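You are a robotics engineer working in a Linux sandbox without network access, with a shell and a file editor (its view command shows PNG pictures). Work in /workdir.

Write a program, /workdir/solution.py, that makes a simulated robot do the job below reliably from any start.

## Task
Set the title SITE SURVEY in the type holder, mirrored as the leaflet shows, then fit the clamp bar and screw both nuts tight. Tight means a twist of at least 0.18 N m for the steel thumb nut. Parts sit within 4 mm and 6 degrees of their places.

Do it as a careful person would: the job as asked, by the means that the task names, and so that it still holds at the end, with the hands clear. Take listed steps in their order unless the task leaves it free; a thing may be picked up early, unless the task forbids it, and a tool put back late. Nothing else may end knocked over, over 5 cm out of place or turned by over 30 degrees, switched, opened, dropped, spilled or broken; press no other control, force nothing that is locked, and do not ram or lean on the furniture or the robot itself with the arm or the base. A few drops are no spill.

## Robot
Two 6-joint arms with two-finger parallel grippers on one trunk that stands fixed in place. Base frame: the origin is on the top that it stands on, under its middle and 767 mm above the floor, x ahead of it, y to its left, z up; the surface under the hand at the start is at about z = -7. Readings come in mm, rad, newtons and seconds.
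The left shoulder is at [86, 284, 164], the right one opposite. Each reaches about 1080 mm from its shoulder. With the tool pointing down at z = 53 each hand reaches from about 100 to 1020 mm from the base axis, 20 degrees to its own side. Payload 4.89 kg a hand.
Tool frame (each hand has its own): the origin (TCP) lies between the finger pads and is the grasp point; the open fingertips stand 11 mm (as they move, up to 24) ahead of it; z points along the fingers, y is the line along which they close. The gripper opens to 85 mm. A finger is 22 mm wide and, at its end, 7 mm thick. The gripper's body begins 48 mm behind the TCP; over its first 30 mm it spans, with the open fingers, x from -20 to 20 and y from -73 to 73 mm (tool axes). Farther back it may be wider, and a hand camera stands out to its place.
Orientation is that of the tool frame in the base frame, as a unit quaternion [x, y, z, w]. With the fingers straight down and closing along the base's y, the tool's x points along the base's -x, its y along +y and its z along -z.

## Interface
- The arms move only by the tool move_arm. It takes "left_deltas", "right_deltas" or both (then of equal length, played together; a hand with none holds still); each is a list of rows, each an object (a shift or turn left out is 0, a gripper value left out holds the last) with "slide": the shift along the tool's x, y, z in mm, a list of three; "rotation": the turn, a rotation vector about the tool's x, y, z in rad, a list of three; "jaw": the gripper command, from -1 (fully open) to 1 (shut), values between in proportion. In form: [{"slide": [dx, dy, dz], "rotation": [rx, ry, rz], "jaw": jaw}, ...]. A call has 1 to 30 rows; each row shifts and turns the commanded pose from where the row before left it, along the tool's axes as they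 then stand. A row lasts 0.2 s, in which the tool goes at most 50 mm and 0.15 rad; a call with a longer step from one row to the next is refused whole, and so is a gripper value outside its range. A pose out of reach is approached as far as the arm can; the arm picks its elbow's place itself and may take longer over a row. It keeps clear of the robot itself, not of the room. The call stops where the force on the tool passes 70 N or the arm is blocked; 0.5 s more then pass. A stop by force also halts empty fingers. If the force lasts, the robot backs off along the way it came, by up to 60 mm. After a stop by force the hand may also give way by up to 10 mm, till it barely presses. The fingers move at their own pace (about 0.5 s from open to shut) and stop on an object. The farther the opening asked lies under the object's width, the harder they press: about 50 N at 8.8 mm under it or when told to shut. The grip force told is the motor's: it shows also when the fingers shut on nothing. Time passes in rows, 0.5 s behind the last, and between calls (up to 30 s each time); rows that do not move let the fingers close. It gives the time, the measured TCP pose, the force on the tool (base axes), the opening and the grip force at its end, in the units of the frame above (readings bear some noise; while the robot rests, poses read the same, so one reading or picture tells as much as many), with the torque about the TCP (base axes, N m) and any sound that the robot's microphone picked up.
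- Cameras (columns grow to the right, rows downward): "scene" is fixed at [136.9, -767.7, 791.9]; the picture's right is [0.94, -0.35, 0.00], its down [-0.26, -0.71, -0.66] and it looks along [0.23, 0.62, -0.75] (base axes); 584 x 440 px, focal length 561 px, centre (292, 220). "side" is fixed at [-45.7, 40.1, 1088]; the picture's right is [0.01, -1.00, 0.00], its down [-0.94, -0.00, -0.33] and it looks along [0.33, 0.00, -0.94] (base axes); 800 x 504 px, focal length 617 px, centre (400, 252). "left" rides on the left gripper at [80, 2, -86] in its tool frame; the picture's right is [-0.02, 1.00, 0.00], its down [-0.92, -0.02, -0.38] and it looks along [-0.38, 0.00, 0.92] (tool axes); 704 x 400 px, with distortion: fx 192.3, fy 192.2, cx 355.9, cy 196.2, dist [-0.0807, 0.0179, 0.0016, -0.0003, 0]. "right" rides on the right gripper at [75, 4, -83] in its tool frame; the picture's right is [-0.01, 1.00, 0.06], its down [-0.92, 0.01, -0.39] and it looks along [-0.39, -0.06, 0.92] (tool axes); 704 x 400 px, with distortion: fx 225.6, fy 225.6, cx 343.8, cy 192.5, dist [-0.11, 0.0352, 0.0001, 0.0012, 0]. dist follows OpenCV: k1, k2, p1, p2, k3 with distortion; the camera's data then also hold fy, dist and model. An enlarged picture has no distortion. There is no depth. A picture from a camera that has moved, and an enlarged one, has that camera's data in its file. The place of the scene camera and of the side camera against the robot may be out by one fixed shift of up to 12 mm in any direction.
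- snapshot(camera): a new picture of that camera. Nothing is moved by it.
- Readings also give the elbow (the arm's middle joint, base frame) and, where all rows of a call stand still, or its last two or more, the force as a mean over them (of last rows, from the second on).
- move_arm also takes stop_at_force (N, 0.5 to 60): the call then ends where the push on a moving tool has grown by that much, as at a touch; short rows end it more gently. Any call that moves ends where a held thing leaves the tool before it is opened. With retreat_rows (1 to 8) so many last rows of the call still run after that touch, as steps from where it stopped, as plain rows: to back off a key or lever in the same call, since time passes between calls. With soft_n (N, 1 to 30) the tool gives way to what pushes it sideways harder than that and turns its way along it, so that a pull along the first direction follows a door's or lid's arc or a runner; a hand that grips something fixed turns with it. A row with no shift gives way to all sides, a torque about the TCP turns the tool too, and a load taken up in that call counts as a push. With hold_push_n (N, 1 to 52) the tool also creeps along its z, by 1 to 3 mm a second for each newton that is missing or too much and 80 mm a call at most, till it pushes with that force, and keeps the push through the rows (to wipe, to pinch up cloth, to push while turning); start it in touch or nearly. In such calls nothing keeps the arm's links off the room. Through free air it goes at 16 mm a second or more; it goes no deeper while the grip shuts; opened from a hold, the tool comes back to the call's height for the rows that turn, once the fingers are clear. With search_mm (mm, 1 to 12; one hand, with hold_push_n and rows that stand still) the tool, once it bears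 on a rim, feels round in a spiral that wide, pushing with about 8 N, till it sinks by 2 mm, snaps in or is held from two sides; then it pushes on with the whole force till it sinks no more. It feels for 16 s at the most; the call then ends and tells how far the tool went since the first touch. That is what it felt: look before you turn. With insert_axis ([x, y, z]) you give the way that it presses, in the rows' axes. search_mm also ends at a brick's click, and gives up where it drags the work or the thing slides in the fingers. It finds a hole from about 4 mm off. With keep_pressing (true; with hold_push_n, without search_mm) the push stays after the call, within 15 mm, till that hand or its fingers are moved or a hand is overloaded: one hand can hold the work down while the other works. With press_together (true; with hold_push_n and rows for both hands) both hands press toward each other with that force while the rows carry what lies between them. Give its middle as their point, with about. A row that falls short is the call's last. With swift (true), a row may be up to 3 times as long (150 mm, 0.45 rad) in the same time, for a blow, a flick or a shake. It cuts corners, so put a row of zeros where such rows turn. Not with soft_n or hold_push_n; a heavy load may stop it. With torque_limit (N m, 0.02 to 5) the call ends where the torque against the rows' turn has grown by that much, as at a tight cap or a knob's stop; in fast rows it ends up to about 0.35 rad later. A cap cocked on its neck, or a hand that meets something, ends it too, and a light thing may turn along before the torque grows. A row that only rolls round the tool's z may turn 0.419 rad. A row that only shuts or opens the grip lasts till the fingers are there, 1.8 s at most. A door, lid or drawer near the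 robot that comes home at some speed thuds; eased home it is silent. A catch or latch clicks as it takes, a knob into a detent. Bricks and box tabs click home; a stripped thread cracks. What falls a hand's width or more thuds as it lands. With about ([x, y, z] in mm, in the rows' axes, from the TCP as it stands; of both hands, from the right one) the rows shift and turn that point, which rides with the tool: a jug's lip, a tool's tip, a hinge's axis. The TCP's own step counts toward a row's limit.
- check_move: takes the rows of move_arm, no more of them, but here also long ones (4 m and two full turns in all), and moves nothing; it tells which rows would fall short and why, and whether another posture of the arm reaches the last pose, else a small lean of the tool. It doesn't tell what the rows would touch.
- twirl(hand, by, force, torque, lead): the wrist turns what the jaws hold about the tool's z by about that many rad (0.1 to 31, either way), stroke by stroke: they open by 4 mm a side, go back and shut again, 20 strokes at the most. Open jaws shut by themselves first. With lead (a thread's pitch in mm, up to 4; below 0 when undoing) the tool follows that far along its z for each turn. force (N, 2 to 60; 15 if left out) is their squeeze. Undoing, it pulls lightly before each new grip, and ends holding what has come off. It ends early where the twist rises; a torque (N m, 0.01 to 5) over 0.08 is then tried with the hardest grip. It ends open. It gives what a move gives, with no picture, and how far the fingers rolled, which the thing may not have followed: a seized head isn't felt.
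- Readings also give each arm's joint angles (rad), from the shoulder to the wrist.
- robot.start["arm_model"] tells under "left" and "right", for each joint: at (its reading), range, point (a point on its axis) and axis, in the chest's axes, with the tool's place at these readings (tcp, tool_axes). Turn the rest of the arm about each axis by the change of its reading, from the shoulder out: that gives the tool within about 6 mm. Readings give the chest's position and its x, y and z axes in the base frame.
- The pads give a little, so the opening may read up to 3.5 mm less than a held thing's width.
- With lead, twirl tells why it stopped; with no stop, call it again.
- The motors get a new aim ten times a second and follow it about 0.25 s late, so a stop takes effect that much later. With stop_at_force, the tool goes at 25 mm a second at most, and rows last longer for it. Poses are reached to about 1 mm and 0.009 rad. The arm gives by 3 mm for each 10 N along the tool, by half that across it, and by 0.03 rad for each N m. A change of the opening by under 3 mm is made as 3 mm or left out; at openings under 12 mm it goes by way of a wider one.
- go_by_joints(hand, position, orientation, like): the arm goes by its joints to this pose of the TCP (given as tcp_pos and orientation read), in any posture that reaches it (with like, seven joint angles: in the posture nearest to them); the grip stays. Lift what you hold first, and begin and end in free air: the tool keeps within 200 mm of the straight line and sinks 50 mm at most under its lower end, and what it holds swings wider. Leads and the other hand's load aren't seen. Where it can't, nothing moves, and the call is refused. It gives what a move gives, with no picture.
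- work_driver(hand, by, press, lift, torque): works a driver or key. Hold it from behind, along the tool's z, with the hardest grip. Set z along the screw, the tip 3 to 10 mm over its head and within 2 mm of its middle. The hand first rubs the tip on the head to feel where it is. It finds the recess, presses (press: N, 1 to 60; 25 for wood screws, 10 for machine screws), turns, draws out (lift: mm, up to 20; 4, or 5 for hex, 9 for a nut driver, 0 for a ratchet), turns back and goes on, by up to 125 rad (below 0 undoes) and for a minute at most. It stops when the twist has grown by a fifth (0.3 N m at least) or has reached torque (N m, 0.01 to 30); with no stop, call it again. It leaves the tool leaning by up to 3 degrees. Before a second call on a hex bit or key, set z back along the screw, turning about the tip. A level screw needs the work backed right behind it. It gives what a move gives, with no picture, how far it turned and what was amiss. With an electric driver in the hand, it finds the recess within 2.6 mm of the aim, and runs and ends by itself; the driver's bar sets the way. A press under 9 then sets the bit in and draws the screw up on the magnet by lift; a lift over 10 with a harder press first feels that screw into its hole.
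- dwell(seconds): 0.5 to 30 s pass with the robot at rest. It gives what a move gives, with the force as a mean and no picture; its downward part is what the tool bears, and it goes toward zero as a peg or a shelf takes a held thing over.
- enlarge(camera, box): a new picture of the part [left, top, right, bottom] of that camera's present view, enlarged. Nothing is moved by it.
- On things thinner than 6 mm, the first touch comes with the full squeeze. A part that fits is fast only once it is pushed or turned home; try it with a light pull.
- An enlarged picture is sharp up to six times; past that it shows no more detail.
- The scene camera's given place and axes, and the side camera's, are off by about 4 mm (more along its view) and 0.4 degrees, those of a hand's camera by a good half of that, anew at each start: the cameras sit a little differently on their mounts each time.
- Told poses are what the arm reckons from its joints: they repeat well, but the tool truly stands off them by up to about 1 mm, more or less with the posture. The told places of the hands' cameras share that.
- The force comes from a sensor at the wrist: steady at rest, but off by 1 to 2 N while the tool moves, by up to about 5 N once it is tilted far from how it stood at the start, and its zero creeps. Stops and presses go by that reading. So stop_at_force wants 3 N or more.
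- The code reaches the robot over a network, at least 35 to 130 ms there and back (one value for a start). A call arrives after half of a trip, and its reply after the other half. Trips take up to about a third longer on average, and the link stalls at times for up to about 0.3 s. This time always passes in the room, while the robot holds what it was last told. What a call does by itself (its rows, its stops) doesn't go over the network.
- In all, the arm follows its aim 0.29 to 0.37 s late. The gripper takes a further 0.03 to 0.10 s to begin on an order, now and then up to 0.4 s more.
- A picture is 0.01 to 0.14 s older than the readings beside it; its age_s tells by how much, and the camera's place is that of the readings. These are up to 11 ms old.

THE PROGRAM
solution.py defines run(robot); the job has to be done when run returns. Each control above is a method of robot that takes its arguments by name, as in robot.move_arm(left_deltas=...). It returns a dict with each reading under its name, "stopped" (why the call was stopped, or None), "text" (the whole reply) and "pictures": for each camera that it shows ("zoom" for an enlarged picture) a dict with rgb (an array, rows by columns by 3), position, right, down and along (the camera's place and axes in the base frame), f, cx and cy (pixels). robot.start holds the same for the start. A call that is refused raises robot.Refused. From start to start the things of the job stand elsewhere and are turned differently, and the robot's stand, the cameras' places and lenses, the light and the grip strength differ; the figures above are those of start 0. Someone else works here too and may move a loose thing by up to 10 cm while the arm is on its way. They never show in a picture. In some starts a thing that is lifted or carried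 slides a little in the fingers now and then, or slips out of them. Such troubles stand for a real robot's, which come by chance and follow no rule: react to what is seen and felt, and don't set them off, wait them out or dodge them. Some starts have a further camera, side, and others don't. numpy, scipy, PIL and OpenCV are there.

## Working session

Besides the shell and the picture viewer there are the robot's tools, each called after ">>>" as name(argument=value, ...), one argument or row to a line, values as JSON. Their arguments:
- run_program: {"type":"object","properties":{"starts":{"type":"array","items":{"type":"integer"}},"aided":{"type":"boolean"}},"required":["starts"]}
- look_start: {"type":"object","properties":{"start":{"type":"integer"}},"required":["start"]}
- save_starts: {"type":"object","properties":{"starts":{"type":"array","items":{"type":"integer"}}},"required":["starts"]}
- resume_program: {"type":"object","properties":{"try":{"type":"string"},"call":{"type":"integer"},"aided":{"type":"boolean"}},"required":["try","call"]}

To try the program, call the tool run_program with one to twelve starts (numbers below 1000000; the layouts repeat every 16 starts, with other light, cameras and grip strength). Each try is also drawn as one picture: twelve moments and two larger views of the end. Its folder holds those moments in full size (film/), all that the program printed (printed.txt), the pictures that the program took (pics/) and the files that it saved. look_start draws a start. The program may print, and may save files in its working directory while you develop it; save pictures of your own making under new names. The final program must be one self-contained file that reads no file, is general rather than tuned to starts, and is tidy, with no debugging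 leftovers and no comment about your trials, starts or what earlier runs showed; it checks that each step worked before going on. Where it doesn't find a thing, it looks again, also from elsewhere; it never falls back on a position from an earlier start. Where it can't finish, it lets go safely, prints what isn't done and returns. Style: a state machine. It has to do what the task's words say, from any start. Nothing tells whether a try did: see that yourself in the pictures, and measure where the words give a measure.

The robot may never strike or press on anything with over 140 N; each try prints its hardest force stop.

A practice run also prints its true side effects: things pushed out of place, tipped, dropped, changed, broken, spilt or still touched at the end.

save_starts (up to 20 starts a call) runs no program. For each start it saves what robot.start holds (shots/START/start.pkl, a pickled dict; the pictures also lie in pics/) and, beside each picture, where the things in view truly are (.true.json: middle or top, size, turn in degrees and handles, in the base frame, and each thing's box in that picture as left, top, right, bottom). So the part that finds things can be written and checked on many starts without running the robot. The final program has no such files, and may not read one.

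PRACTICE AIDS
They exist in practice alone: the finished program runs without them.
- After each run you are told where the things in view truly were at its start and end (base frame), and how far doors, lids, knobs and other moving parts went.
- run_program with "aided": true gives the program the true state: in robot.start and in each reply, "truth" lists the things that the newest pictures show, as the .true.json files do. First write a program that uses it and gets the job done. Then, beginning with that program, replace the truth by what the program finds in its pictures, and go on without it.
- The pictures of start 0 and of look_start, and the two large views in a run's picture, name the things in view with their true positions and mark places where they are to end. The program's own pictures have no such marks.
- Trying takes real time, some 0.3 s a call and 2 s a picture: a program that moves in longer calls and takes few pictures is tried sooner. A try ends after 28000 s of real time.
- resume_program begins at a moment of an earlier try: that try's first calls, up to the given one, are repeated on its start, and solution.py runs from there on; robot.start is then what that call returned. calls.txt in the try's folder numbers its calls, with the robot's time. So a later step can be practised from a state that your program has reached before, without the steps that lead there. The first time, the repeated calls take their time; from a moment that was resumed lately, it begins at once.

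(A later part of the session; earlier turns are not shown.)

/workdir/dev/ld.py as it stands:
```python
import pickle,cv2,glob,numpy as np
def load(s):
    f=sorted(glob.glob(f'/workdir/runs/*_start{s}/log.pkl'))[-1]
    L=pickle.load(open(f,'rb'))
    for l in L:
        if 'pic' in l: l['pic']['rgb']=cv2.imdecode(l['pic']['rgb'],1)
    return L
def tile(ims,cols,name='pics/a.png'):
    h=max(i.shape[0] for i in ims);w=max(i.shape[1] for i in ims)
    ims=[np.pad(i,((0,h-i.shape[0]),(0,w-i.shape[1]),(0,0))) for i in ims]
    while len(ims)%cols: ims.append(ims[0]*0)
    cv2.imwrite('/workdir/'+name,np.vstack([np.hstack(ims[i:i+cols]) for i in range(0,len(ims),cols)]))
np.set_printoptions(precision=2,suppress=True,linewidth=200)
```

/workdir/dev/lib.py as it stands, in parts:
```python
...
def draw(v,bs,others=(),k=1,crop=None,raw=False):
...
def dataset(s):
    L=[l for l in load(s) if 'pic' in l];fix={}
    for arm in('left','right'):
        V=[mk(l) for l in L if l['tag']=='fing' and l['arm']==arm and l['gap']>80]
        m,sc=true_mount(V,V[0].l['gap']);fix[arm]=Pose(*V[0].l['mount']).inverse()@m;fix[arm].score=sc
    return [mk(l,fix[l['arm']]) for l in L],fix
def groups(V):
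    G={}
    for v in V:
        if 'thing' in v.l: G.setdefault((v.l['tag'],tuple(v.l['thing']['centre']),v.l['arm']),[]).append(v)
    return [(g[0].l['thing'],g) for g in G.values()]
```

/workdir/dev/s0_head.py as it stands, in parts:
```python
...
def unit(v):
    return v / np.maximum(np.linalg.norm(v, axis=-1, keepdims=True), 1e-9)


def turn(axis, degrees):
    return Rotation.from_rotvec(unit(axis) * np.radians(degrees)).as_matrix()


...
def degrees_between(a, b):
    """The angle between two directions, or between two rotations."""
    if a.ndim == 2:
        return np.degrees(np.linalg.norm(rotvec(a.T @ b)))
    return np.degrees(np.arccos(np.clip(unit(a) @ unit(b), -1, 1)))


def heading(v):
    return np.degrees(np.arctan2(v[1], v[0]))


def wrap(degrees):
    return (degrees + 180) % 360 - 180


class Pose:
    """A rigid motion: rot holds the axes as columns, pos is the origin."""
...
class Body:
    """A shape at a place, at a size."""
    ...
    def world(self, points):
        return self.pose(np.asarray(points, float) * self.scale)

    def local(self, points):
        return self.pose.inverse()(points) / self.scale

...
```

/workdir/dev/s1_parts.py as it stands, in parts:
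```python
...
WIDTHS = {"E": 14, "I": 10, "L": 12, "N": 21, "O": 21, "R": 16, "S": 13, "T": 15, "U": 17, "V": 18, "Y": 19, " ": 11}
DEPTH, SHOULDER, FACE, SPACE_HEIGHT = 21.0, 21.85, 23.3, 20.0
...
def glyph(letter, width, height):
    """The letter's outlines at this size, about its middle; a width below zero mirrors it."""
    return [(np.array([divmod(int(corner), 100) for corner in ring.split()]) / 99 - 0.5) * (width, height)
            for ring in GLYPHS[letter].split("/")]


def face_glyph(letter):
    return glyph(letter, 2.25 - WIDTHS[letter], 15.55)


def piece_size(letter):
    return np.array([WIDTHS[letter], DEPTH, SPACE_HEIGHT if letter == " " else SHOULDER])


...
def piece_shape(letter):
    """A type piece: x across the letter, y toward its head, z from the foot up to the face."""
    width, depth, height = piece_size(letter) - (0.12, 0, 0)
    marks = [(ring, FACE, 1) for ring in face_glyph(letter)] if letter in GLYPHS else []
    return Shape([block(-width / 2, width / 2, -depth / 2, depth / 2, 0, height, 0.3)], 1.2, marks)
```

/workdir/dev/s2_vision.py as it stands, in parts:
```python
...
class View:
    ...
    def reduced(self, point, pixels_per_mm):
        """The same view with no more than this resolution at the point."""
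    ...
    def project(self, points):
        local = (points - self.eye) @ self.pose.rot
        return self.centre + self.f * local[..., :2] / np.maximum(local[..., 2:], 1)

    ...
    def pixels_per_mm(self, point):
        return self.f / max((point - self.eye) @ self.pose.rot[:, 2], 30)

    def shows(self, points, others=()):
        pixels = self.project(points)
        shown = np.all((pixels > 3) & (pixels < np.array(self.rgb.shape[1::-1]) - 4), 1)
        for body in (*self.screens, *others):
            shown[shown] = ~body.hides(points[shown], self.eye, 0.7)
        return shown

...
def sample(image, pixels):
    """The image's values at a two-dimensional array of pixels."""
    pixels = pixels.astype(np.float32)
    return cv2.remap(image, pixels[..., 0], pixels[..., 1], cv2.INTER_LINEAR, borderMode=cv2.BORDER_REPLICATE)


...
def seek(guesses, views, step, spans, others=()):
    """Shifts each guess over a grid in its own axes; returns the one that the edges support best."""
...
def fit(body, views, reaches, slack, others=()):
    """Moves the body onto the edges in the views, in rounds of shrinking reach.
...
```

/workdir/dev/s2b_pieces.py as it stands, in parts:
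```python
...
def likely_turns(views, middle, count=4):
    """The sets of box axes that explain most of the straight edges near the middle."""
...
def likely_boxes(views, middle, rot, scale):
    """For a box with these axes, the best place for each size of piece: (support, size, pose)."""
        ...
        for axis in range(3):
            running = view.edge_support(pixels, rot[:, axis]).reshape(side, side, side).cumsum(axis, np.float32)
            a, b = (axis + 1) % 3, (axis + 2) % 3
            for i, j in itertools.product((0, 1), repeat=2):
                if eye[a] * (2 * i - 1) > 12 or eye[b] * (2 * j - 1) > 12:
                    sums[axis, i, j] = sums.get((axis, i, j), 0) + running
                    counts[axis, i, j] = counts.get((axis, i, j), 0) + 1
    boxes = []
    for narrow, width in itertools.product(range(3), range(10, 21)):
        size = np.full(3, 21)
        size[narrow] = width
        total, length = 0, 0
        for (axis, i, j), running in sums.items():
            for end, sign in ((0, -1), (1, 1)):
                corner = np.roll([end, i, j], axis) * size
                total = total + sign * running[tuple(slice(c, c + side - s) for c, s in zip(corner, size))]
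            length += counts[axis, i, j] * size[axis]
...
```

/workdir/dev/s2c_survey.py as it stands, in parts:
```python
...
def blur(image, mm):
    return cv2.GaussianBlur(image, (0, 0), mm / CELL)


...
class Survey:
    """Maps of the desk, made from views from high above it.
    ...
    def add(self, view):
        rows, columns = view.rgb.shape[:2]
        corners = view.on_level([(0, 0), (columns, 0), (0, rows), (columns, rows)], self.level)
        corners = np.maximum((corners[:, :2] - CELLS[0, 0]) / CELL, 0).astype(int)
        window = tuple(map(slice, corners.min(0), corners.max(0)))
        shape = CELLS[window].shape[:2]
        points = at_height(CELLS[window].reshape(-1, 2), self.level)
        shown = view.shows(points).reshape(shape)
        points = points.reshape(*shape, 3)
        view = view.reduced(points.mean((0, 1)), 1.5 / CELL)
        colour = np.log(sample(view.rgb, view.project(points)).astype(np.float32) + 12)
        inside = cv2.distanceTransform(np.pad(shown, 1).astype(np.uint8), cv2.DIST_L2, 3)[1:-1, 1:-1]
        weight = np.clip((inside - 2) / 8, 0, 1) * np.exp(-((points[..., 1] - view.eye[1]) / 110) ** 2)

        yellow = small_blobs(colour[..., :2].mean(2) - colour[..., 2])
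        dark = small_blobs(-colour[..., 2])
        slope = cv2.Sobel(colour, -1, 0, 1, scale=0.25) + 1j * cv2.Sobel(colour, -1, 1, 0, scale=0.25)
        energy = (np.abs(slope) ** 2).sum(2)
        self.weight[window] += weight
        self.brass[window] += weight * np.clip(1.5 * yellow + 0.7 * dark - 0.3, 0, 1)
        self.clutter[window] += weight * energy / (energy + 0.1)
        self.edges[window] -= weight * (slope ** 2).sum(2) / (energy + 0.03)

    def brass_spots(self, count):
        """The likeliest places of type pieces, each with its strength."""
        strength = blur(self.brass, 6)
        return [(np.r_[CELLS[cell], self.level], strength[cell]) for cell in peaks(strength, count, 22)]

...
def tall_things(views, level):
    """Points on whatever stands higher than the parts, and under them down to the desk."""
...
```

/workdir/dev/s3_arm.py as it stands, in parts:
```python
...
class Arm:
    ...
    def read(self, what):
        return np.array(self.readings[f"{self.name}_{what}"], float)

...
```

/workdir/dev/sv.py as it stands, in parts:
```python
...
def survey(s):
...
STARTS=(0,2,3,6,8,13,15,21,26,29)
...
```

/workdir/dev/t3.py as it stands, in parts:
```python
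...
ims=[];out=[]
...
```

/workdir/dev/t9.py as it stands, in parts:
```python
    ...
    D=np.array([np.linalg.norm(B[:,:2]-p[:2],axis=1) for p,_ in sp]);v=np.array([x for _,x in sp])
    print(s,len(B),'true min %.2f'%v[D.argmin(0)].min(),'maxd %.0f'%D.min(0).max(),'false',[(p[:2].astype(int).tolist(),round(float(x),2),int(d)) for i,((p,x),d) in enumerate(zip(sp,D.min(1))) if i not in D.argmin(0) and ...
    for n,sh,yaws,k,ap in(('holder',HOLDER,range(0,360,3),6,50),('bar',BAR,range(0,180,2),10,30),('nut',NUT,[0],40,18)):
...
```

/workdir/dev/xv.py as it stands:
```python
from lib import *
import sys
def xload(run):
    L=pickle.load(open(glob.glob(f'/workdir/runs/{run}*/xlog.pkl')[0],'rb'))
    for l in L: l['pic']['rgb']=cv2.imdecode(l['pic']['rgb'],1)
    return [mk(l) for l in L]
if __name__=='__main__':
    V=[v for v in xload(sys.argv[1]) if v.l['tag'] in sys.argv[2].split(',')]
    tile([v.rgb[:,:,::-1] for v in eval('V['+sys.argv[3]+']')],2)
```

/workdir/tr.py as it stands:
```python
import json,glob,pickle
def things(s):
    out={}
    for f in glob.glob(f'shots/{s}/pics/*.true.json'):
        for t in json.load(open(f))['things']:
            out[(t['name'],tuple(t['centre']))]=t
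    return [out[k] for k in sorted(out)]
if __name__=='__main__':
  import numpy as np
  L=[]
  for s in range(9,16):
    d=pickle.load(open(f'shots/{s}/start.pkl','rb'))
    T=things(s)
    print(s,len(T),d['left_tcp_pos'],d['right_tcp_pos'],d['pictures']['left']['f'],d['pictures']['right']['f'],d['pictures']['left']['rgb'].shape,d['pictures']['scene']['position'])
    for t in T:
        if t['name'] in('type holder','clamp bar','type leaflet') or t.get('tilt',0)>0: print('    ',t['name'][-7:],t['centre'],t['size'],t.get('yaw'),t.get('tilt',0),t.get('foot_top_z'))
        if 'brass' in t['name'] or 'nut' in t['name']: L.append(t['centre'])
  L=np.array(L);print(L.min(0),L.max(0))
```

```bash
cd /workdir/dev; cat t3.py t4.py; cat > t12.py <<'EOF'
from lib import *
V,fix=dataset(26);ims=[]
for t,g in groups(V):
    if 'brass' in t['name']:
        c=np.array(t['centre'])
        print(t['name'],t.get('tilt'),[round(v.pixels_per_mm(c),1) for v in g],g[0].rgb.shape)
        ims.append(np.vstack([cv2.resize(cv2.getRectSubPix(v.rgb[:,:,::-1].copy(),(int(44*v.pixels_per_mm(c)),)*2,tuple(map(float,v.project(c)))),(170,170),interpolation=cv2.INTER_AREA) for v in g]))
tile(ims[:9],9)
EOF
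python t12.py
```

```text
from lib import *
import time
ims=[];out=[]
rng=np.random.default_rng(0)
for s in(0,3,26,29):
    V,fix=dataset(s);G=groups(V)
    scale=[t['size'][0] for t,g in G if 'holder' in t['name']][0]/256
    for t,g in G:
        if 'brass' not in t['name'] or len(g)<3: continue
        t0=time.time();mid=np.array(t['centre'])+rng.uniform(-6,6,3)
        R=likely_turns([v.reduced(mid,6) for v in g],mid);t1=time.time()
        red=[v.reduced(mid,3.5) for v in g]
        B=[max(likely_boxes(red,mid,r,scale),key=lambda b:b[0]) for r in R]
        sc,size,pose=max(B,key=lambda b:b[0])
        b=Body('b',Shape([block(*np.c_[-size/2,size/2].ravel())],1.5),pose,scale)
        if s in(26,29):print(s,t['name'][-1],np.array([x[0] for x in B]),size,pose.pos-t['centre'],round(t1-t0,1),round(time.time()-t1,1))
        ims.append(draw(g[0],[b],k=3.3/g[0].pixels_per_mm(mid),crop=140));out.append((s,t,size,pose.rot,pose.pos))
tile(ims,11);pickle.dump(out,open('boxes.pkl','wb'))
from lib import *
W=dict(s=13,i=10,t=15,e=14,u=17,r=16,v=18,y=19,n=21,o=21,l=12)
boxes={(s,tuple(t['centre'])):p for s,t,_,_,p in pickle.load(open('boxes.pkl','rb'))}
OLD=pickle.load(open('glyphs.pkl','rb'))
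GR={}
for s in(0,26,29):
    V,fix=dataset(s);G=groups(V)
    scale=[t['size'][0] for t,g in G if 'holder' in t['name']][0]/256
    for t,g in G:
        if 'letter' not in t['name'] or len(g)<4 or t['tilt']>0: continue
        k=t['name'][-1]
        GR.setdefault(k,[]).append((Body(k,None,Pose(turn(Z,t['yaw']),boxes[s,tuple(t['centre'])]),scale),g))
def outline(T,eps):
    m=(cv2.resize(T,None,fx=4,fy=4,interpolation=cv2.INTER_CUBIC)>.5).astype(np.uint8)
    m=cv2.morphologyEx(m,cv2.MORPH_OPEN,np.ones((7,7),np.uint8))
    C=[c for c in cv2.findContours(m,cv2.RETR_LIST,cv2.CHAIN_APPROX_NONE)[0] if cv2.contourArea(c)>12000]
    C.sort(key=cv2.contourArea,reverse=True)
    P=[(((cv2.approxPolyDP(c,eps*40,True)[:,0]+.5)/4-.5)-110)/10*[1,-1] for c in C]
    return P
tops=[];marks=[];OUT={}
u,w=np.meshgrid(np.arange(-110,111)/10,np.arange(110,-111,-1)/10)
for k,gr in GR.items():
    T=OLD[k][1]
    if k=='n': T=T*(abs(w)<8.3)
    for it in range(3):
        P=outline(T,.1);lo,hi=P[0].min(0),P[0].max(0);P=[p-(lo+hi)/2 for p in P]
        build=lambda d:Shape([block(-d[0]/2,d[0]/2,-d[1]/2,d[1]/2,d[2],d[3],.3)],1,[(p+d[4:6],12.5,1) for p in P])
        d=np.array([W[k],21.08,-10.8,10.8,0,0])
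        for b,g in gr:
            b.shape=build(d);b.pose=fit(seek([b],g,.5,(1.5,1.5,2)) if it==0 else b,g,(.5,.3,.3),(9,9,9,.2,.2,9,0)).pose
        if it==2: print(k,len(gr),hi-lo,end=' ');d=measure(build,d,gr,[.4,.3,.25,.25],np.array([9,9,9,.01,.01,9]),'w d z0 z1 ox oy')
        I=[]
        for b,g in gr:
            for v in g:
                im=sample(v.rgb.astype(np.float32),v.project(b.world(np.dstack([u,w,u*0+12.5]))))[...,2]
                m=(abs(u)<d[0]/2-.4)&(abs(w)<8.8);lo,hi=np.percentile(im[m],[25,90]);I.append(np.clip((im-lo)/(hi-lo),0,1)*m)
        T=np.median(I,0)
    tops.append(np.dstack([T*255]*3).astype(np.uint8))
    I=[];a,c=np.meshgrid(np.arange(-110,111)/25,np.arange(110,-111,-1)/25+5)
    for b,g in gr:
        for v in g:
            for sg in(-1,1):
                if unit(b.local(v.eye)-[0,sg*10.5,6])[1]*sg>.25:
                    im=sample(v.rgb.astype(np.float32),v.project(b.world(np.dstack([-sg*a,a*0+sg*10.54,c]))))[...,0];I.append(im/np.median(im))
    M=np.clip(np.mean(I,0),0,1);marks.append(np.dstack([M*255]*3).astype(np.uint8));OUT[k]=(d,T,M,outline(T,.17))
    mm=M<(1+M.min())/2;print('    mark',a[mm].min(),a[mm].max(),c[mm].min().round(2),c[mm].max().round(2),[len(p) for p in OUT[k][3]])
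tile([cv2.resize(i,(140,140),interpolation=cv2.INTER_AREA) for i in tops+marks],11);pickle.dump(OUT,open('glyphs2.pkl','wb'))
brass letter s 0 [np.float64(7.0), np.float64(7.4), np.float64(7.1), np.float64(7.4)] (397, 704, 3)
brass letter t 90 [np.float64(7.0), np.float64(7.4), np.float64(7.1), np.float64(7.4)] (397, 704, 3)
brass letter e 0 [np.float64(7.0), np.float64(7.4), np.float64(7.1), np.float64(7.4)] (397, 704, 3)
brass letter s 0 [np.float64(7.0), np.float64(7.3), np.float64(7.1), np.float64(7.4)] (397, 704, 3)
brass letter v 0 [np.float64(7.0), np.float64(7.4), np.float64(7.1), np.float64(7.4)] (397, 704, 3)
brass letter e 0 [np.float64(7.0), np.float64(7.4), np.float64(7.1), np.float64(7.4)] (397, 704, 3)
brass letter y 0 [np.float64(7.0), np.float64(7.4), np.float64(7.0), np.float64(7.4)] (397, 704, 3)
brass letter n 0 [np.float64(7.0), np.float64(7.4), np.float64(7.1), np.float64(7.4)] (397, 704, 3)
brass letter o 0 [np.float64(7.0), np.float64(7.3), np.float64(7.1), np.float64(7.4)] (397, 704, 3)
brass letter i 0 [np.float64(7.1), np.float64(7.5), np.float64(7.1), np.float64(7.6)] (397, 704, 3)
brass space 0 [np.float64(7.1), np.float64(7.5), np.float64(7.1), np.float64(7.6)] (397, 704, 3)
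brass letter u 0 [np.float64(7.1), np.float64(7.4), np.float64(7.1), np.float64(7.5)] (397, 704, 3)
brass letter r 90 [np.float64(7.1), np.float64(7.4), np.float64(7.0), np.float64(7.5)] (397, 704, 3)
brass letter l 0 [np.float64(7.1), np.float64(7.5), np.float64(7.1), np.float64(7.5)] (397, 704, 3)
```

View /workdir/pics/a.png

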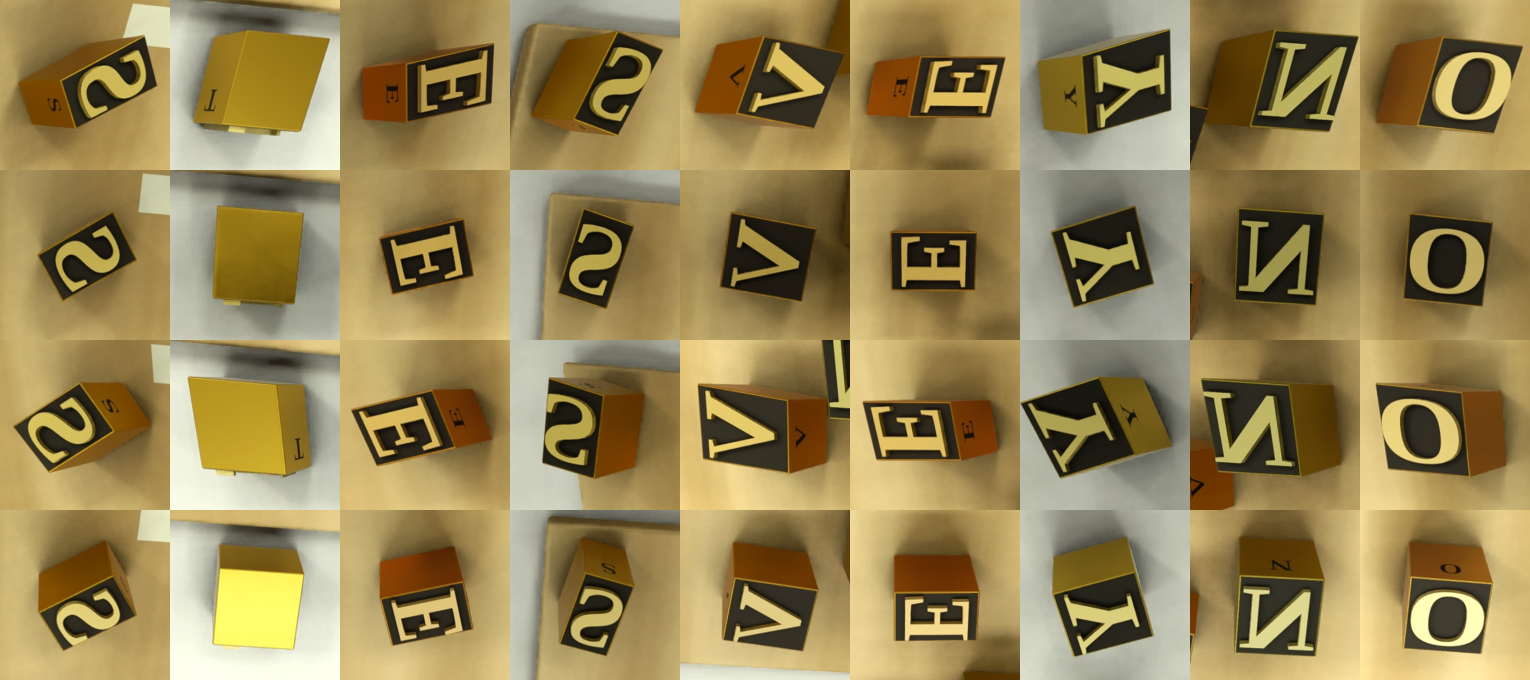

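```bash
cd /workdir/dev; sed -i 's/itertools.product(range(3), range(10, 21))/itertools.product(range(3), range(10, 22))/' s2b_pieces.py
cat >> s2b_pieces.py <<'EOF'

QUARTER_TURNS = Rotation.create_group("O").as_matrix()


@lru_cache(None)
def markings(letter):
    """The bright letter on the face and the small dark ones on two sides.

    Each is given as an image, the points of a somewhat larger patch around it, and its normal.
    """
    if letter == " ":
        return []
    small = glyph(letter, 0.34 * (WIDTHS[letter] - 2.25), 5.3)
    places = [(face_glyph(letter), 0.3, 1, Pose(pos=FACE * Z))]
    places += [(small, 0.12, -1, Pose(turn(Z, yaw)) @ Pose(turn(X, 90), (0, -DEPTH / 2, 15.6))) for yaw in (0, 180)]
    result = []
    for rings, pitch, sign, pose in places:
        half = ((rings[0].max(0) + 0.9) / pitch).astype(int)
        image = np.zeros(2 * half[::-1] + 1, np.uint8)
        cv2.fillPoly(image, [np.int32((ring / pitch + half) * 16) for ring in rings], 255, cv2.LINE_AA, 4)
        x, y = np.meshgrid(*(np.arange(-n, n + 1) * pitch for n in half + int(1.5 / pitch)))
        patch = pose(np.dstack([x, y, 0 * x]))
        result.append((sign * cv2.GaussianBlur(np.float32(image), (0, 0), 0.8), patch, pose.rot[:, 2]))
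    return result


def likeness(piece, views):
    """Above zero where the views show the piece's markings, below zero where they lack them."""
    total = 0.0
    for (image, patch, normal), view in itertools.product(markings(piece.name), views):
        facing = unit(piece.local(view.eye) - patch[0, 0]) @ normal
        if facing > 0.2:
            seen = sample(view.smooth, view.project(piece.world(patch))).sum(2)
            _, match, _, (x, y) = cv2.minMaxLoc(cv2.matchTemplate(seen, image, cv2.TM_CCOEFF_NORMED))
            contrast = seen[y:y + image.shape[0], x:x + image.shape[1]].std()
            total += facing * (match * min(1.0, contrast) - 0.5)
    return total / len(views)


def identify(views, middle, scale, others=()):
    """The type piece that explains the views of this place best."""
    coarse = [view.reduced(middle, 3.5) for view in views]
    turns = likely_turns([view.reduced(middle, 6) for view in views], middle)
    _, size, box = max((found for rot in turns for found in likely_boxes(coarse, middle, rot, scale)),
                       key=lambda found: found[0])
    guesses = [Body(letter, piece_shape(letter), box @ Pose(rot) @ Pose(pos=-piece_size(letter) * Z / 2), scale)
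               for letter, rot in itertools.product(WIDTHS, QUARTER_TURNS)
               if np.abs(np.abs(rot) @ piece_size(letter) - size).max() < 2.5]
    guesses.sort(key=lambda piece: -likeness(piece, views))
    pieces = [fit(seek([piece], views, 0.6, (1.3, 1.3, 1.9), others), views, (0.7, 0.5, 0.3, 0.25),
                  (3, 3, 3, 4, 4, 4, 0), others) for piece in guesses[:5]]
    return max(pieces, key=lambda piece: piece.score + likeness(piece, views)), pieces
EOF
cat > t13.py <<'EOF'
from lib import *
import time,sys
rng=np.random.default_rng(0)
sub=eval(sys.argv[1])
for s in(0,3,26,29):
    V,fix=dataset(s);G=groups(V)
    scale=[t['size'][0] for t,g in G if 'holder' in t['name']][0]/256*.996
    for t,g in G:
        if 'brass' not in t['name'] or len(g)<4: continue
        g=[g[i] for i in sub]
        t0=time.time();mid=np.array(t['centre'])+rng.uniform(-6,6,3)
        p,P=identify(g,mid,scale)
        k=t['name'][-1].upper() if 'letter' in t['name'] else ' '
        dy=wrap(heading(p.pose.rot[:,0])-t['yaw']);tilt=degrees_between(p.pose.rot[:,2],Z)
        ok=p.name==k and abs(tilt-t['tilt'])<4 and (abs(dy)<4 or k in 'I NO' or t['tilt']>0)
        P.sort(key=lambda q:-q.score-likeness(q,g))
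        if not ok or k in 'S ' or t['tilt']>0 or p.score<.75: print(s,repr(k),'ok ' if ok else 'BAD','%4.0f %3.0f'%(dy,tilt),[(q.name,round(q.score,2),round(float(likeness(q,g)),2)) for q in P[:3]],'%.1f'%(time.time()-t0))
EOF
python t13.py 0,2 | sed 's/np.float64//g'
```

```text
0 'S' ok     0   0 [('S', (0.77), 0.48), ('S', (0.67), 0.35), (' ', (0.49), 0.0)] 0.5
0 'N' ok     0   1 [('N', (0.56), 0.29), ('N', (0.63), 0.0), ('N', (0.63), 0.0)] 0.6
0 'O' ok  -180   1 [('O', (0.65), 0.31), ('O', (0.63), 0.31), ('N', (0.7), 0.0)] 0.6
0 ' ' BAD    0 180 [(' ', (0.98), 0.0), (' ', (0.98), 0.0), (' ', (0.89), 0.0)] 0.5
0 'L' ok     0   2 [('L', (0.62), 0.23), ('I', (0.56), -0.11), ('I', (0.56), -0.11)] 0.5
3 'S' ok     0   1 [('S', (0.61), 0.29), ('S', (0.58), 0.17), (' ', (0.35), 0.0)] 0.5
3 'T' ok     0   0 [('T', (0.66), 0.49), ('T', (0.59), 0.25), ('E', (0.47), 0.0)] 0.5
3 ' ' BAD    0 154 [('V', (0.45), 0.0), ('U', (0.32), 0.0), ('U', (0.32), 0.0)] 0.4
3 'S' ok     1   0 [('S', (0.7), 0.33), ('S', (0.64), 0.19), ('E', (0.57), 0.0)] 0.5
3 'L' ok     1   2 [('L', (0.58), 0.38), ('E', (0.46), 0.04), (' ', (0.48), 0.0)] 0.5
3 'R' ok     0   1 [('R', (0.71), 0.23), ('R', (0.47), 0.13), ('R', (0.47), 0.13)] 0.5
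3 'N' ok     0   1 [('N', (0.61), 0.32), ('N', (0.57), 0.13), ('N', (0.58), 0.0)] 0.6
3 'O' ok     0   1 [('O', (0.71), 0.33), ('O', (0.71), 0.32), ('N', (0.74), 0.0)] 0.6
26 'S' ok    -1   0 [('S', (0.64), 0.51), ('S', (0.59), 0.37), (' ', (0.42), 0.0)] 0.6
26 'T' ok  -136  90 [('T', (0.7), 0.18), ('T', (0.7), 0.18), ('E', (0.61), 0.09)] 0.5
26 'S' ok    -0   0 [('S', (0.84), 0.31), ('S', (0.73), 0.18), ('E', (0.63), 0.0)] 0.5
26 'V' ok    -1   0 [('V', (0.61), 0.53), ('Y', (0.55), 0.22), ('V', (0.57), -0.17)] 0.6
26 'Y' ok    -1   1 [('Y', (0.62), 0.56), ('V', (0.45), 0.36), ('N', (0.4), 0.0)] 0.6
26 'N' ok     0   0 [('N', (0.57), 0.3), ('N', (0.49), 0.11), ('N', (0.49), 0.0)] 0.6
26 'O' ok  -180   2 [('O', (0.61), 0.3), ('O', (0.59), 0.3), ('N', (0.56), 0.0)] 0.6
26 ' ' ok    -0   0 [(' ', (0.87), 0.0), (' ', (0.87), 0.0), (' ', (0.86), 0.0)] 0.4
26 'U' ok    -1   0 [('U', (0.65), 0.51), ('U', (0.59), 0.03), ('E', (0.49), 0.09)] 0.6
26 'R' ok   179  90 [('R', (0.78), 0.25), ('R', (0.78), 0.25), ('U', (0.75), 0.12)] 0.5
26 'L' ok     0   2 [('L', (0.64), 0.18), ('I', (0.58), 0.0), ('I', (0.58), 0.0)] 0.5
29 'E' ok    91  90 [('E', (0.83), 0.16), ('E', (0.83), 0.16), ('I', (0.73), 0.05)] 0.5
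29 'S' ok     1   0 [('S', (0.91), 0.29), ('S', (0.83), 0.18), ('E', (0.8), 0.0)] 0.5
29 'R' ok     0   0 [('R', (0.7), 0.28), ('R', (0.5), 0.14), ('R', (0.49), 0.14)] 0.5
29 'N' BAD -180 180 [('V', (0.64), 0.0), ('R', (0.63), 0.0), ('R', (0.63), 0.0)] 0.5
29 'O' ok     0   1 [('O', (0.47), 0.29), ('O', (0.45), 0.29), ('N', (0.53), 0.0)] 0.6
29 ' ' BAD -179 180 [('I', (0.46), 0.0), ('I', (0.46), 0.0), ('S', (0.45), 0.0)] 0.4
29 'V' ok    -0   0 [('V', (0.66), 0.51), ('Y', (0.67), 0.17), ('Y', (0.62), -0.16)] 0.6
29 'L' ok    -0   1 [('L', (0.7), 0.23), ('L', (0.72), 0.0), ('L', (0.72), 0.0)] 0.5
```

```bash
cd /workdir/dev; sed -i 's/views, (0.7, 0.5, 0.3, 0.25),/views, (1.0, 0.7, 0.5, 0.4),/' s2b_pieces.py
cat > t13.py <<'EOF'
from lib import *
import time,sys
ims=[]
D={s:groups(dataset(s)[0]) for s in (0,3,26,29)}
for sub in eval(sys.argv[1]):
  rng=np.random.default_rng(0);SC=[];MG=[];print(sub)
  for s,G in D.items():
    scale=[t['size'][0] for t,g in G if 'holder' in t['name']][0]/256*.996
    for t,g in G:
        if 'brass' not in t['name'] or len(g)<4: continue
        g=[g[i] for i in sub]
        t0=time.time();mid=np.array(t['centre'])+rng.uniform(-6,6,3)
        p,P=identify(g,mid,scale)
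        k=t['name'][-1].upper() if 'letter' in t['name'] else ' '
        dy=wrap(heading(p.pose.rot[:,0])-t['yaw']);tilt=degrees_between(p.pose.rot[:,2],Z)
        if k==' ': tilt=min(tilt,180-tilt)
        ok=p.name==k and abs(tilt-t['tilt'])<4 and (abs(dy)<4 or k in 'I NO' or t['tilt']>0)
        P.sort(key=lambda q:-q.score-likeness(q,g))
        if ok: SC.append(p.score);MG+=[likeness(p,g)]*(k!=' ')
        if not ok or p.score<.65:
            print(s,repr(k),'ok ' if ok else 'BAD','%4.0f %3.0f'%(dy,tilt),[(q.name,round(float(q.score),2),round(float(likeness(q,g)),2)) for q in P[:3]])
            ims+=[draw(v,[p],k=4/v.pixels_per_mm(mid),crop=190) for v in g[:2]]
  print(np.percentile(SC,[0,10,50]),np.percentile(MG,[0,10,50]))
tile(ims[:32],8)
EOF
python t13.py '[(0,2),(0,3),(2,3),(0,2,3)]'
```

```text
(0, 2)
3 'T' BAD   -4   0 [('T', 0.56, 0.4), ('T', 0.52, 0.22), ('E', 0.56, -0.01)]
3 ' ' BAD    0  25 [('V', 0.57, 0.0), ('R', 0.49, 0.0), ('R', 0.49, 0.0)]
3 'L' ok    -3   1 [('L', 0.58, 0.45), ('E', 0.57, 0.04), (' ', 0.55, 0.0)]
29 'N' BAD  179 179 [('R', 0.79, 0.0), ('R', 0.79, 0.0), ('V', 0.75, 0.0)]
29 'O' ok   180   0 [('O', 0.64, 0.29), ('O', 0.63, 0.29), ('N', 0.62, 0.0)]
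29 ' ' BAD -179   2 [('S', 0.58, 0.0), ('L', 0.56, 0.0), ('L', 0.56, 0.0)]
[0.58 0.72 0.88] [0.16 0.23 0.33]
(0, 3)
29 'N' ok    -0   2 [('N', 0.6, 0.24), ('Y', 0.78, -0.09), ('N', 0.53, 0.08)]
[0.6  0.76 0.93] [0.07 0.29 0.4 ]
(2, 3)
29 'N' ok    -1   3 [('N', 0.54, 0.2), ('N', 0.58, 0.03), ('O', 0.66, -0.1)]
[0.54 0.75 0.93] [0.08 0.3  0.4 ]
(0, 2, 3)
3 'S' ok     0   0 [('S', 0.64, 0.35), ('S', 0.58, 0.22), (' ', 0.52, 0.0)]
3 'T' ok    -2   1 [('T', 0.54, 0.38), ('T', 0.51, 0.17), ('T', 0.64, -0.12)]
3 ' ' ok    -2   1 [(' ', 0.63, 0.0), (' ', 0.63, 0.0), (' ', 0.58, 0.0)]
3 'L' ok    -1   1 [('L', 0.54, 0.42), (' ', 0.54, 0.0), ('E', 0.48, 0.03)]
29 'N' ok    -0   2 [('N', 0.57, 0.2), ('Y', 0.76, -0.06), ('N', 0.61, -0.06)]
29 'O' ok    -1   1 [('O', 0.62, 0.35), ('O', 0.61, 0.34), ('N', 0.68, -0.06)]
29 'V' ok     0   0 [('V', 0.65, 0.46), ('Y', 0.64, 0.14), ('V', 0.67, -0.13)]
[0.54 0.63 0.86] [0.11 0.28 0.38]
```

View /workdir/pics/a.png

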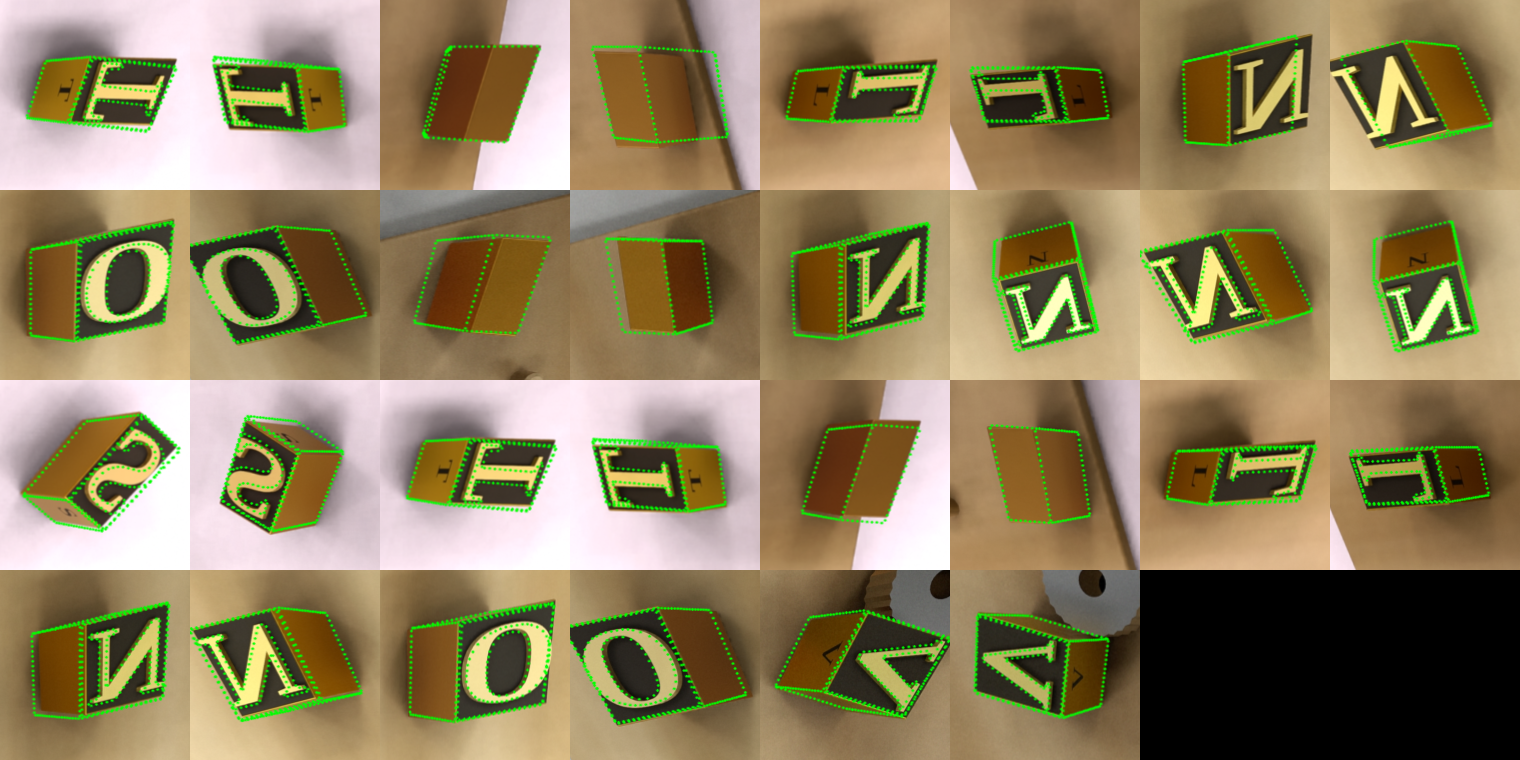

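```bash
cd /workdir; python - <<'EOF'
from tr import *
import numpy as np
D={}
for s in range(48):
    T=things(s);h=[t for t in T if 'holder' in t['name']]
    if not h: continue
    sc=h[0]['size'][0]/256
    for t in T:
        if 'brass' in t['name'] and not t.get('tilt'): D.setdefault(t['name'],[]).append(np.array(t['size'])/sc)
for k,v in D.items(): print(k,len(v),np.mean(v,0).round(2),np.std(v,0).round(2))
for s in range(16):
    T=things(s);print(s,[(t['name'][5:9],[round(c) for c in t['centre'][:2]],round(t['yaw'])) for t in T if t['name'] in('type holder','type leaflet')])
print({t['name'] for s in range(48) for t in things(s)})
EOF
cd dev; python - <<'EOF'
from sv import *
V,T=survey(2);S=Survey(V,8.);sp=S.brass_spots(40)
for t in T:
    if 'brass' in t['name']: print(t['name'][-2:],t['centre'],round(min(np.linalg.norm(p[:2]-t['centre'][:2]) for p,_ in sp)),end=';')
EOF
```

```text
brass letter e 91 [13.97 21.18 23.39] [0.31 0.32 0.26]
brass letter i 48 [10.02 21.18 23.37] [0.3  0.31 0.26]
brass letter r 42 [15.87 21.13 23.35] [0.3  0.31 0.25]
brass letter s 96 [12.97 21.18 23.37] [0.29 0.31 0.26]
brass letter t 44 [14.89 21.17 23.38] [0.29 0.33 0.27]
brass letter u 45 [16.99 21.18 23.39] [0.34 0.32 0.26]
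brass letter v 45 [17.89 21.22 23.36] [0.32 0.28 0.26]
brass letter y 48 [18.98 21.18 23.37] [0.35 0.31 0.26]
brass space 48 [11.03 21.18 19.99] [0.29 0.31 0.34]
brass letter l 4 [11.84 21.16 24.68] [0.89 1.46 1.46]
brass letter o 4 [21.01 21.01 24.97] [1.61 1.61 0.73]
brass letter n 1 [18.48 19.41 22.18] [0. 0. 0.]
0 [('hold', [351, -40], 1), ('leaf', [628, -186], -93)]
1 [('hold', [393, 100], 155), ('leaf', [684, 60], -103)]
2 [('hold', [369, -101], 176)]
3 [('hold', [349, 26], 1), ('leaf', [653, -54], -81)]
4 [('hold', [314, 27], -46), ('leaf', [614, 65], -95)]
5 [('hold', [331, 72], -126)]
6 [('hold', [356, 22], -179)]
7 [('hold', [360, 3], -11)]
8 [('hold', [318, -25], -46), ('leaf', [667, -16], -77)]
9 [('hold', [333, 59], 33)]
10 [('hold', [451, 45], -61)]
11 [('hold', [395, 14], -27)]
12 [('hold', [351, 3], 161), ('leaf', [655, -128], -83)]
13 [('hold', [383, 25], -119)]
14 [('hold', [304, -27], 111)]
15 [('hold', [400, 60], 157), ('leaf', [657, -73], -97)]
{'brass space', 'brass letter e', 'brass letter t', 'brass letter v', 'brass letter y', 'type leaflet', 'steel thumb nut', 'brass letter l', 'brass letter o', 'type holder', 'clamp bar', 'pencil', 'punch lever', 'brass letter u', 'brass letter r', 'brass letter n', 'brass letter i', 'brass letter s'}
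 s [307.0, 337.0, 11.0] 70; i [481.0, -230.0, 11.0] 9; t [459.0, 241.0, 5.0] 3; e [290.0, 129.0, 11.0] 6;ce [393.0, -200.0, 9.0] 1; s [472.0, 183.0, 5.0] 2; u [201.0, 93.0, 2.0] 3; r [188.0, -256.0, 5.0] 3; v [163.0, 154.0, 5.0] 5; e [345.0, -247.0, 11.0] 68; y [326.0, 198.0, 11.0] 6; n [382.0, 315.0, 12.0] 10; o [390.0, 167.0, 13.0] 12; l [446.0, -229.0, 12.0] 6;
```

```bash
cd /workdir/dev; python - <<'EOF'
from sv import *
V,T=survey(2);S=Survey(V,8.);sp=S.brass_spots(40);print(sp[-1])
ims=[]
for t in T:
  if 'brass' in t['name'] and t['centre'][2]>8:
    c=np.array(t['centre']);row=[]
    vs=sorted([v for v in V if v.shows(c[None])[0]],key=lambda v:abs(v.eye[1]-c[1]))
    for v in (vs*2)[:2]: row.append(cv2.resize(cv2.getRectSubPix(v.rgb[:,:,::-1].copy(),(100,100),tuple(map(float,v.project(c)))),(150,150)))
    i=((c[:2]-CELLS[0,0])/2).astype(int)
    for m in(S.brass,S.clutter): row.append(cv2.resize(np.dstack([np.clip(m[i[0]-15:i[0]+15,i[1]-15:i[1]+15]*255,0,255).astype(np.uint8)]*3),(150,150),interpolation=0))
    ims.append(np.vstack(row));print(t['name'][-1],blur(S.brass,6)[i[0]-3:i[0]+4,i[1]-3:i[1]+4].max().round(2),end=';')
tile(ims,10)
EOF
```

```text
(array([ 700., -242.,    8.]), np.float64(0.20241176269412503))
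s 0.2;i 0.42;e 0.27;e 0.59;e 0.17;y 0.32;n 0.28;o 0.33;l 0.46;
```

View /workdir/pics/a.png

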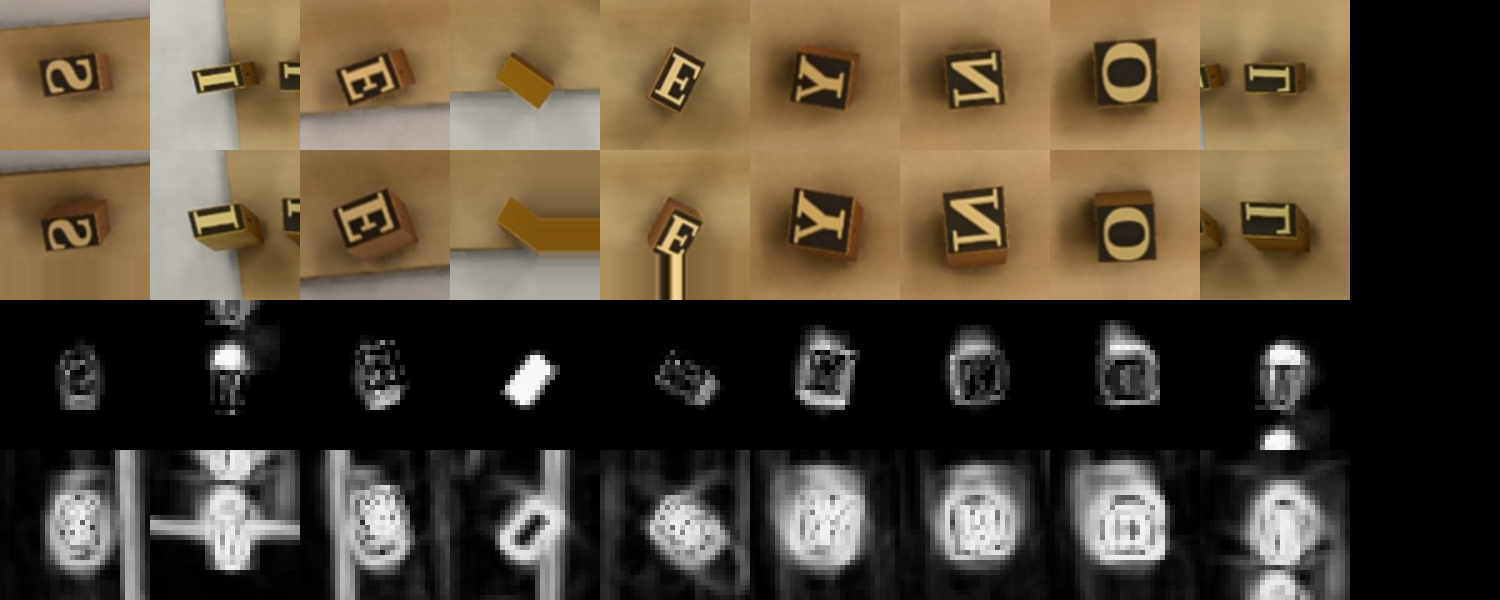

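```bash
cd /workdir/dev
cat > t14.py <<'EOF'
from sv import *
import sys
src=open('s2c_survey.py').read()
D={s:survey(s) for s in STARTS};TT={s:tall_things(D[s][0],8.) for s in STARTS}
for expr in sys.argv[1:]:
  exec(src.replace('1.5 * yellow + 0.7 * dark - 0.3',expr));print(expr)
  for s,(V,T) in D.items():
    S=Survey(V,8.)
    B=np.array([t['centre'] for t in T if 'brass' in t['name']]);sp=S.brass_spots(120)
    sp=[(p,x) for p,x in sp if 110<p[0]<600 and not(p[0]<160 and abs(abs(p[1])-420)<100)]
    Dd=np.array([np.linalg.norm(B[:,:2]-p[:2],axis=1) for p,_ in sp]);v=np.array([x for _,x in sp])
    print(' ',s,len(B),'min %.2f'%v[Dd.argmin(0)].min(),'maxd %.0f'%Dd.min(0).max(),[(*p[:2].astype(int).tolist(),round(float(x),2),int(d)) for i,((p,x),d) in enumerate(zip(sp,Dd.min(1))) if i not in Dd.argmin(0) and x>.1][:5])
EOF
python t14.py '1.5*yellow+1.3*dark-.45' '1.5*yellow+2*dark-.8'
```

```text
1.5*yellow+1.3*dark-.45
  0 14 min 0.29 maxd 10 [(450, 274, 0.66, 12), (586, -312, 0.36, 168), (584, -336, 0.36, 173), (598, -64, 0.34, 255), (220, -320, 0.28, 96)]
  2 14 min 0.29 maxd 10 [(596, 390, 0.68, 202), (594, -202, 0.38, 116), (568, 394, 0.36, 187), (590, -180, 0.34, 119), (584, -554, 0.33, 339)]
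  3 14 min 0.36 maxd 9 [(598, 106, 0.24, 116), (596, 82, 0.23, 128), (472, -244, 0.2, 14), (424, 34, 0.19, 124), (402, 292, 0.19, 104)]
  6 14 min 0.38 maxd 9 [(476, -548, 0.29, 252), (464, 206, 0.26, 13), (434, 14, 0.24, 175), (472, 334, 0.23, 15), (182, -150, 0.18, 210)]
  8 14 min 0.39 maxd 10 [(252, 284, 0.29, 13), (456, 300, 0.28, 12), (524, -596, 0.25, 265), (180, -290, 0.24, 18), (452, 154, 0.23, 12)]
  13 14 min 0.49 maxd 9 [(258, -188, 0.35, 105), (586, 402, 0.28, 126), (478, -320, 0.28, 69), (178, 142, 0.25, 17), (338, -350, 0.25, 52)]
  15 14 min 0.39 maxd 9 [(482, -564, 0.41, 329), (480, -586, 0.36, 346), (482, 366, 0.27, 13), (442, -310, 0.25, 91), (588, -562, 0.25, 351)]
  21 14 min 0.41 maxd 9 [(140, 174, 0.4, 15), (536, 184, 0.39, 162), (540, 162, 0.31, 180), (172, 402, 0.28, 15), (546, 140, 0.28, 200)]
  26 14 min 0.46 maxd 10 [(508, 384, 0.3, 14), (504, -10, 0.23, 151), (554, 278, 0.23, 12), (576, -508, 0.22, 325), (520, 352, 0.22, 16)]
  29 14 min 0.47 maxd 10 [(594, -504, 0.27, 150), (476, -320, 0.26, 70), (256, -186, 0.26, 108), (416, 380, 0.22, 13), (438, 238, 0.21, 13)]
1.5*yellow+2*dark-.8
  0 14 min 0.46 maxd 10 [(582, -338, 0.4, 171), (584, -310, 0.38, 165), (598, -64, 0.37, 255), (220, -320, 0.29, 96), (474, 276, 0.27, 12)]
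  2 14 min 0.32 maxd 10 [(596, 390, 0.69, 202), (582, -554, 0.41, 339), (588, -218, 0.39, 107), (560, -558, 0.38, 337), (470, -580, 0.38, 350)]
  3 14 min 0.40 maxd 9 [(598, 106, 0.29, 116), (598, 82, 0.29, 129), (596, 60, 0.23, 142), (594, -584, 0.23, 215), (424, 34, 0.22, 124)]
  6 14 min 0.41 maxd 9 [(476, -546, 0.33, 250), (434, 14, 0.26, 175), (472, 334, 0.24, 15), (466, 206, 0.24, 15), (578, -544, 0.22, 295)]
  8 14 min 0.42 maxd 10 [(252, 284, 0.33, 13), (528, -596, 0.29, 265), (284, -382, 0.28, 125), (452, 154, 0.27, 12), (482, 252, 0.25, 13)]
  13 14 min 0.48 maxd 9 [(258, -188, 0.37, 105), (478, -320, 0.28, 69), (586, 402, 0.28, 126), (340, -350, 0.26, 53), (440, 230, 0.25, 14)]
  15 14 min 0.43 maxd 9 [(482, -560, 0.46, 326), (480, -582, 0.41, 342), (478, -604, 0.3, 360), (482, 366, 0.28, 13), (440, 230, 0.28, 13)]
  21 14 min 0.46 maxd 9 [(536, 184, 0.44, 162), (140, 174, 0.39, 15), (540, 162, 0.32, 180), (546, 140, 0.29, 200), (172, 402, 0.25, 15)]
  26 14 min 0.17 maxd 10 [(530, 282, 0.57, 12), (508, 388, 0.32, 14), (576, -508, 0.27, 325), (502, -8, 0.26, 153), (494, -534, 0.25, 293)]
  29 14 min 0.10 maxd 10 [(478, 224, 0.46, 12), (592, -504, 0.33, 149), (256, -186, 0.28, 108), (476, -322, 0.28, 69), (570, -506, 0.25, 143)]
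```

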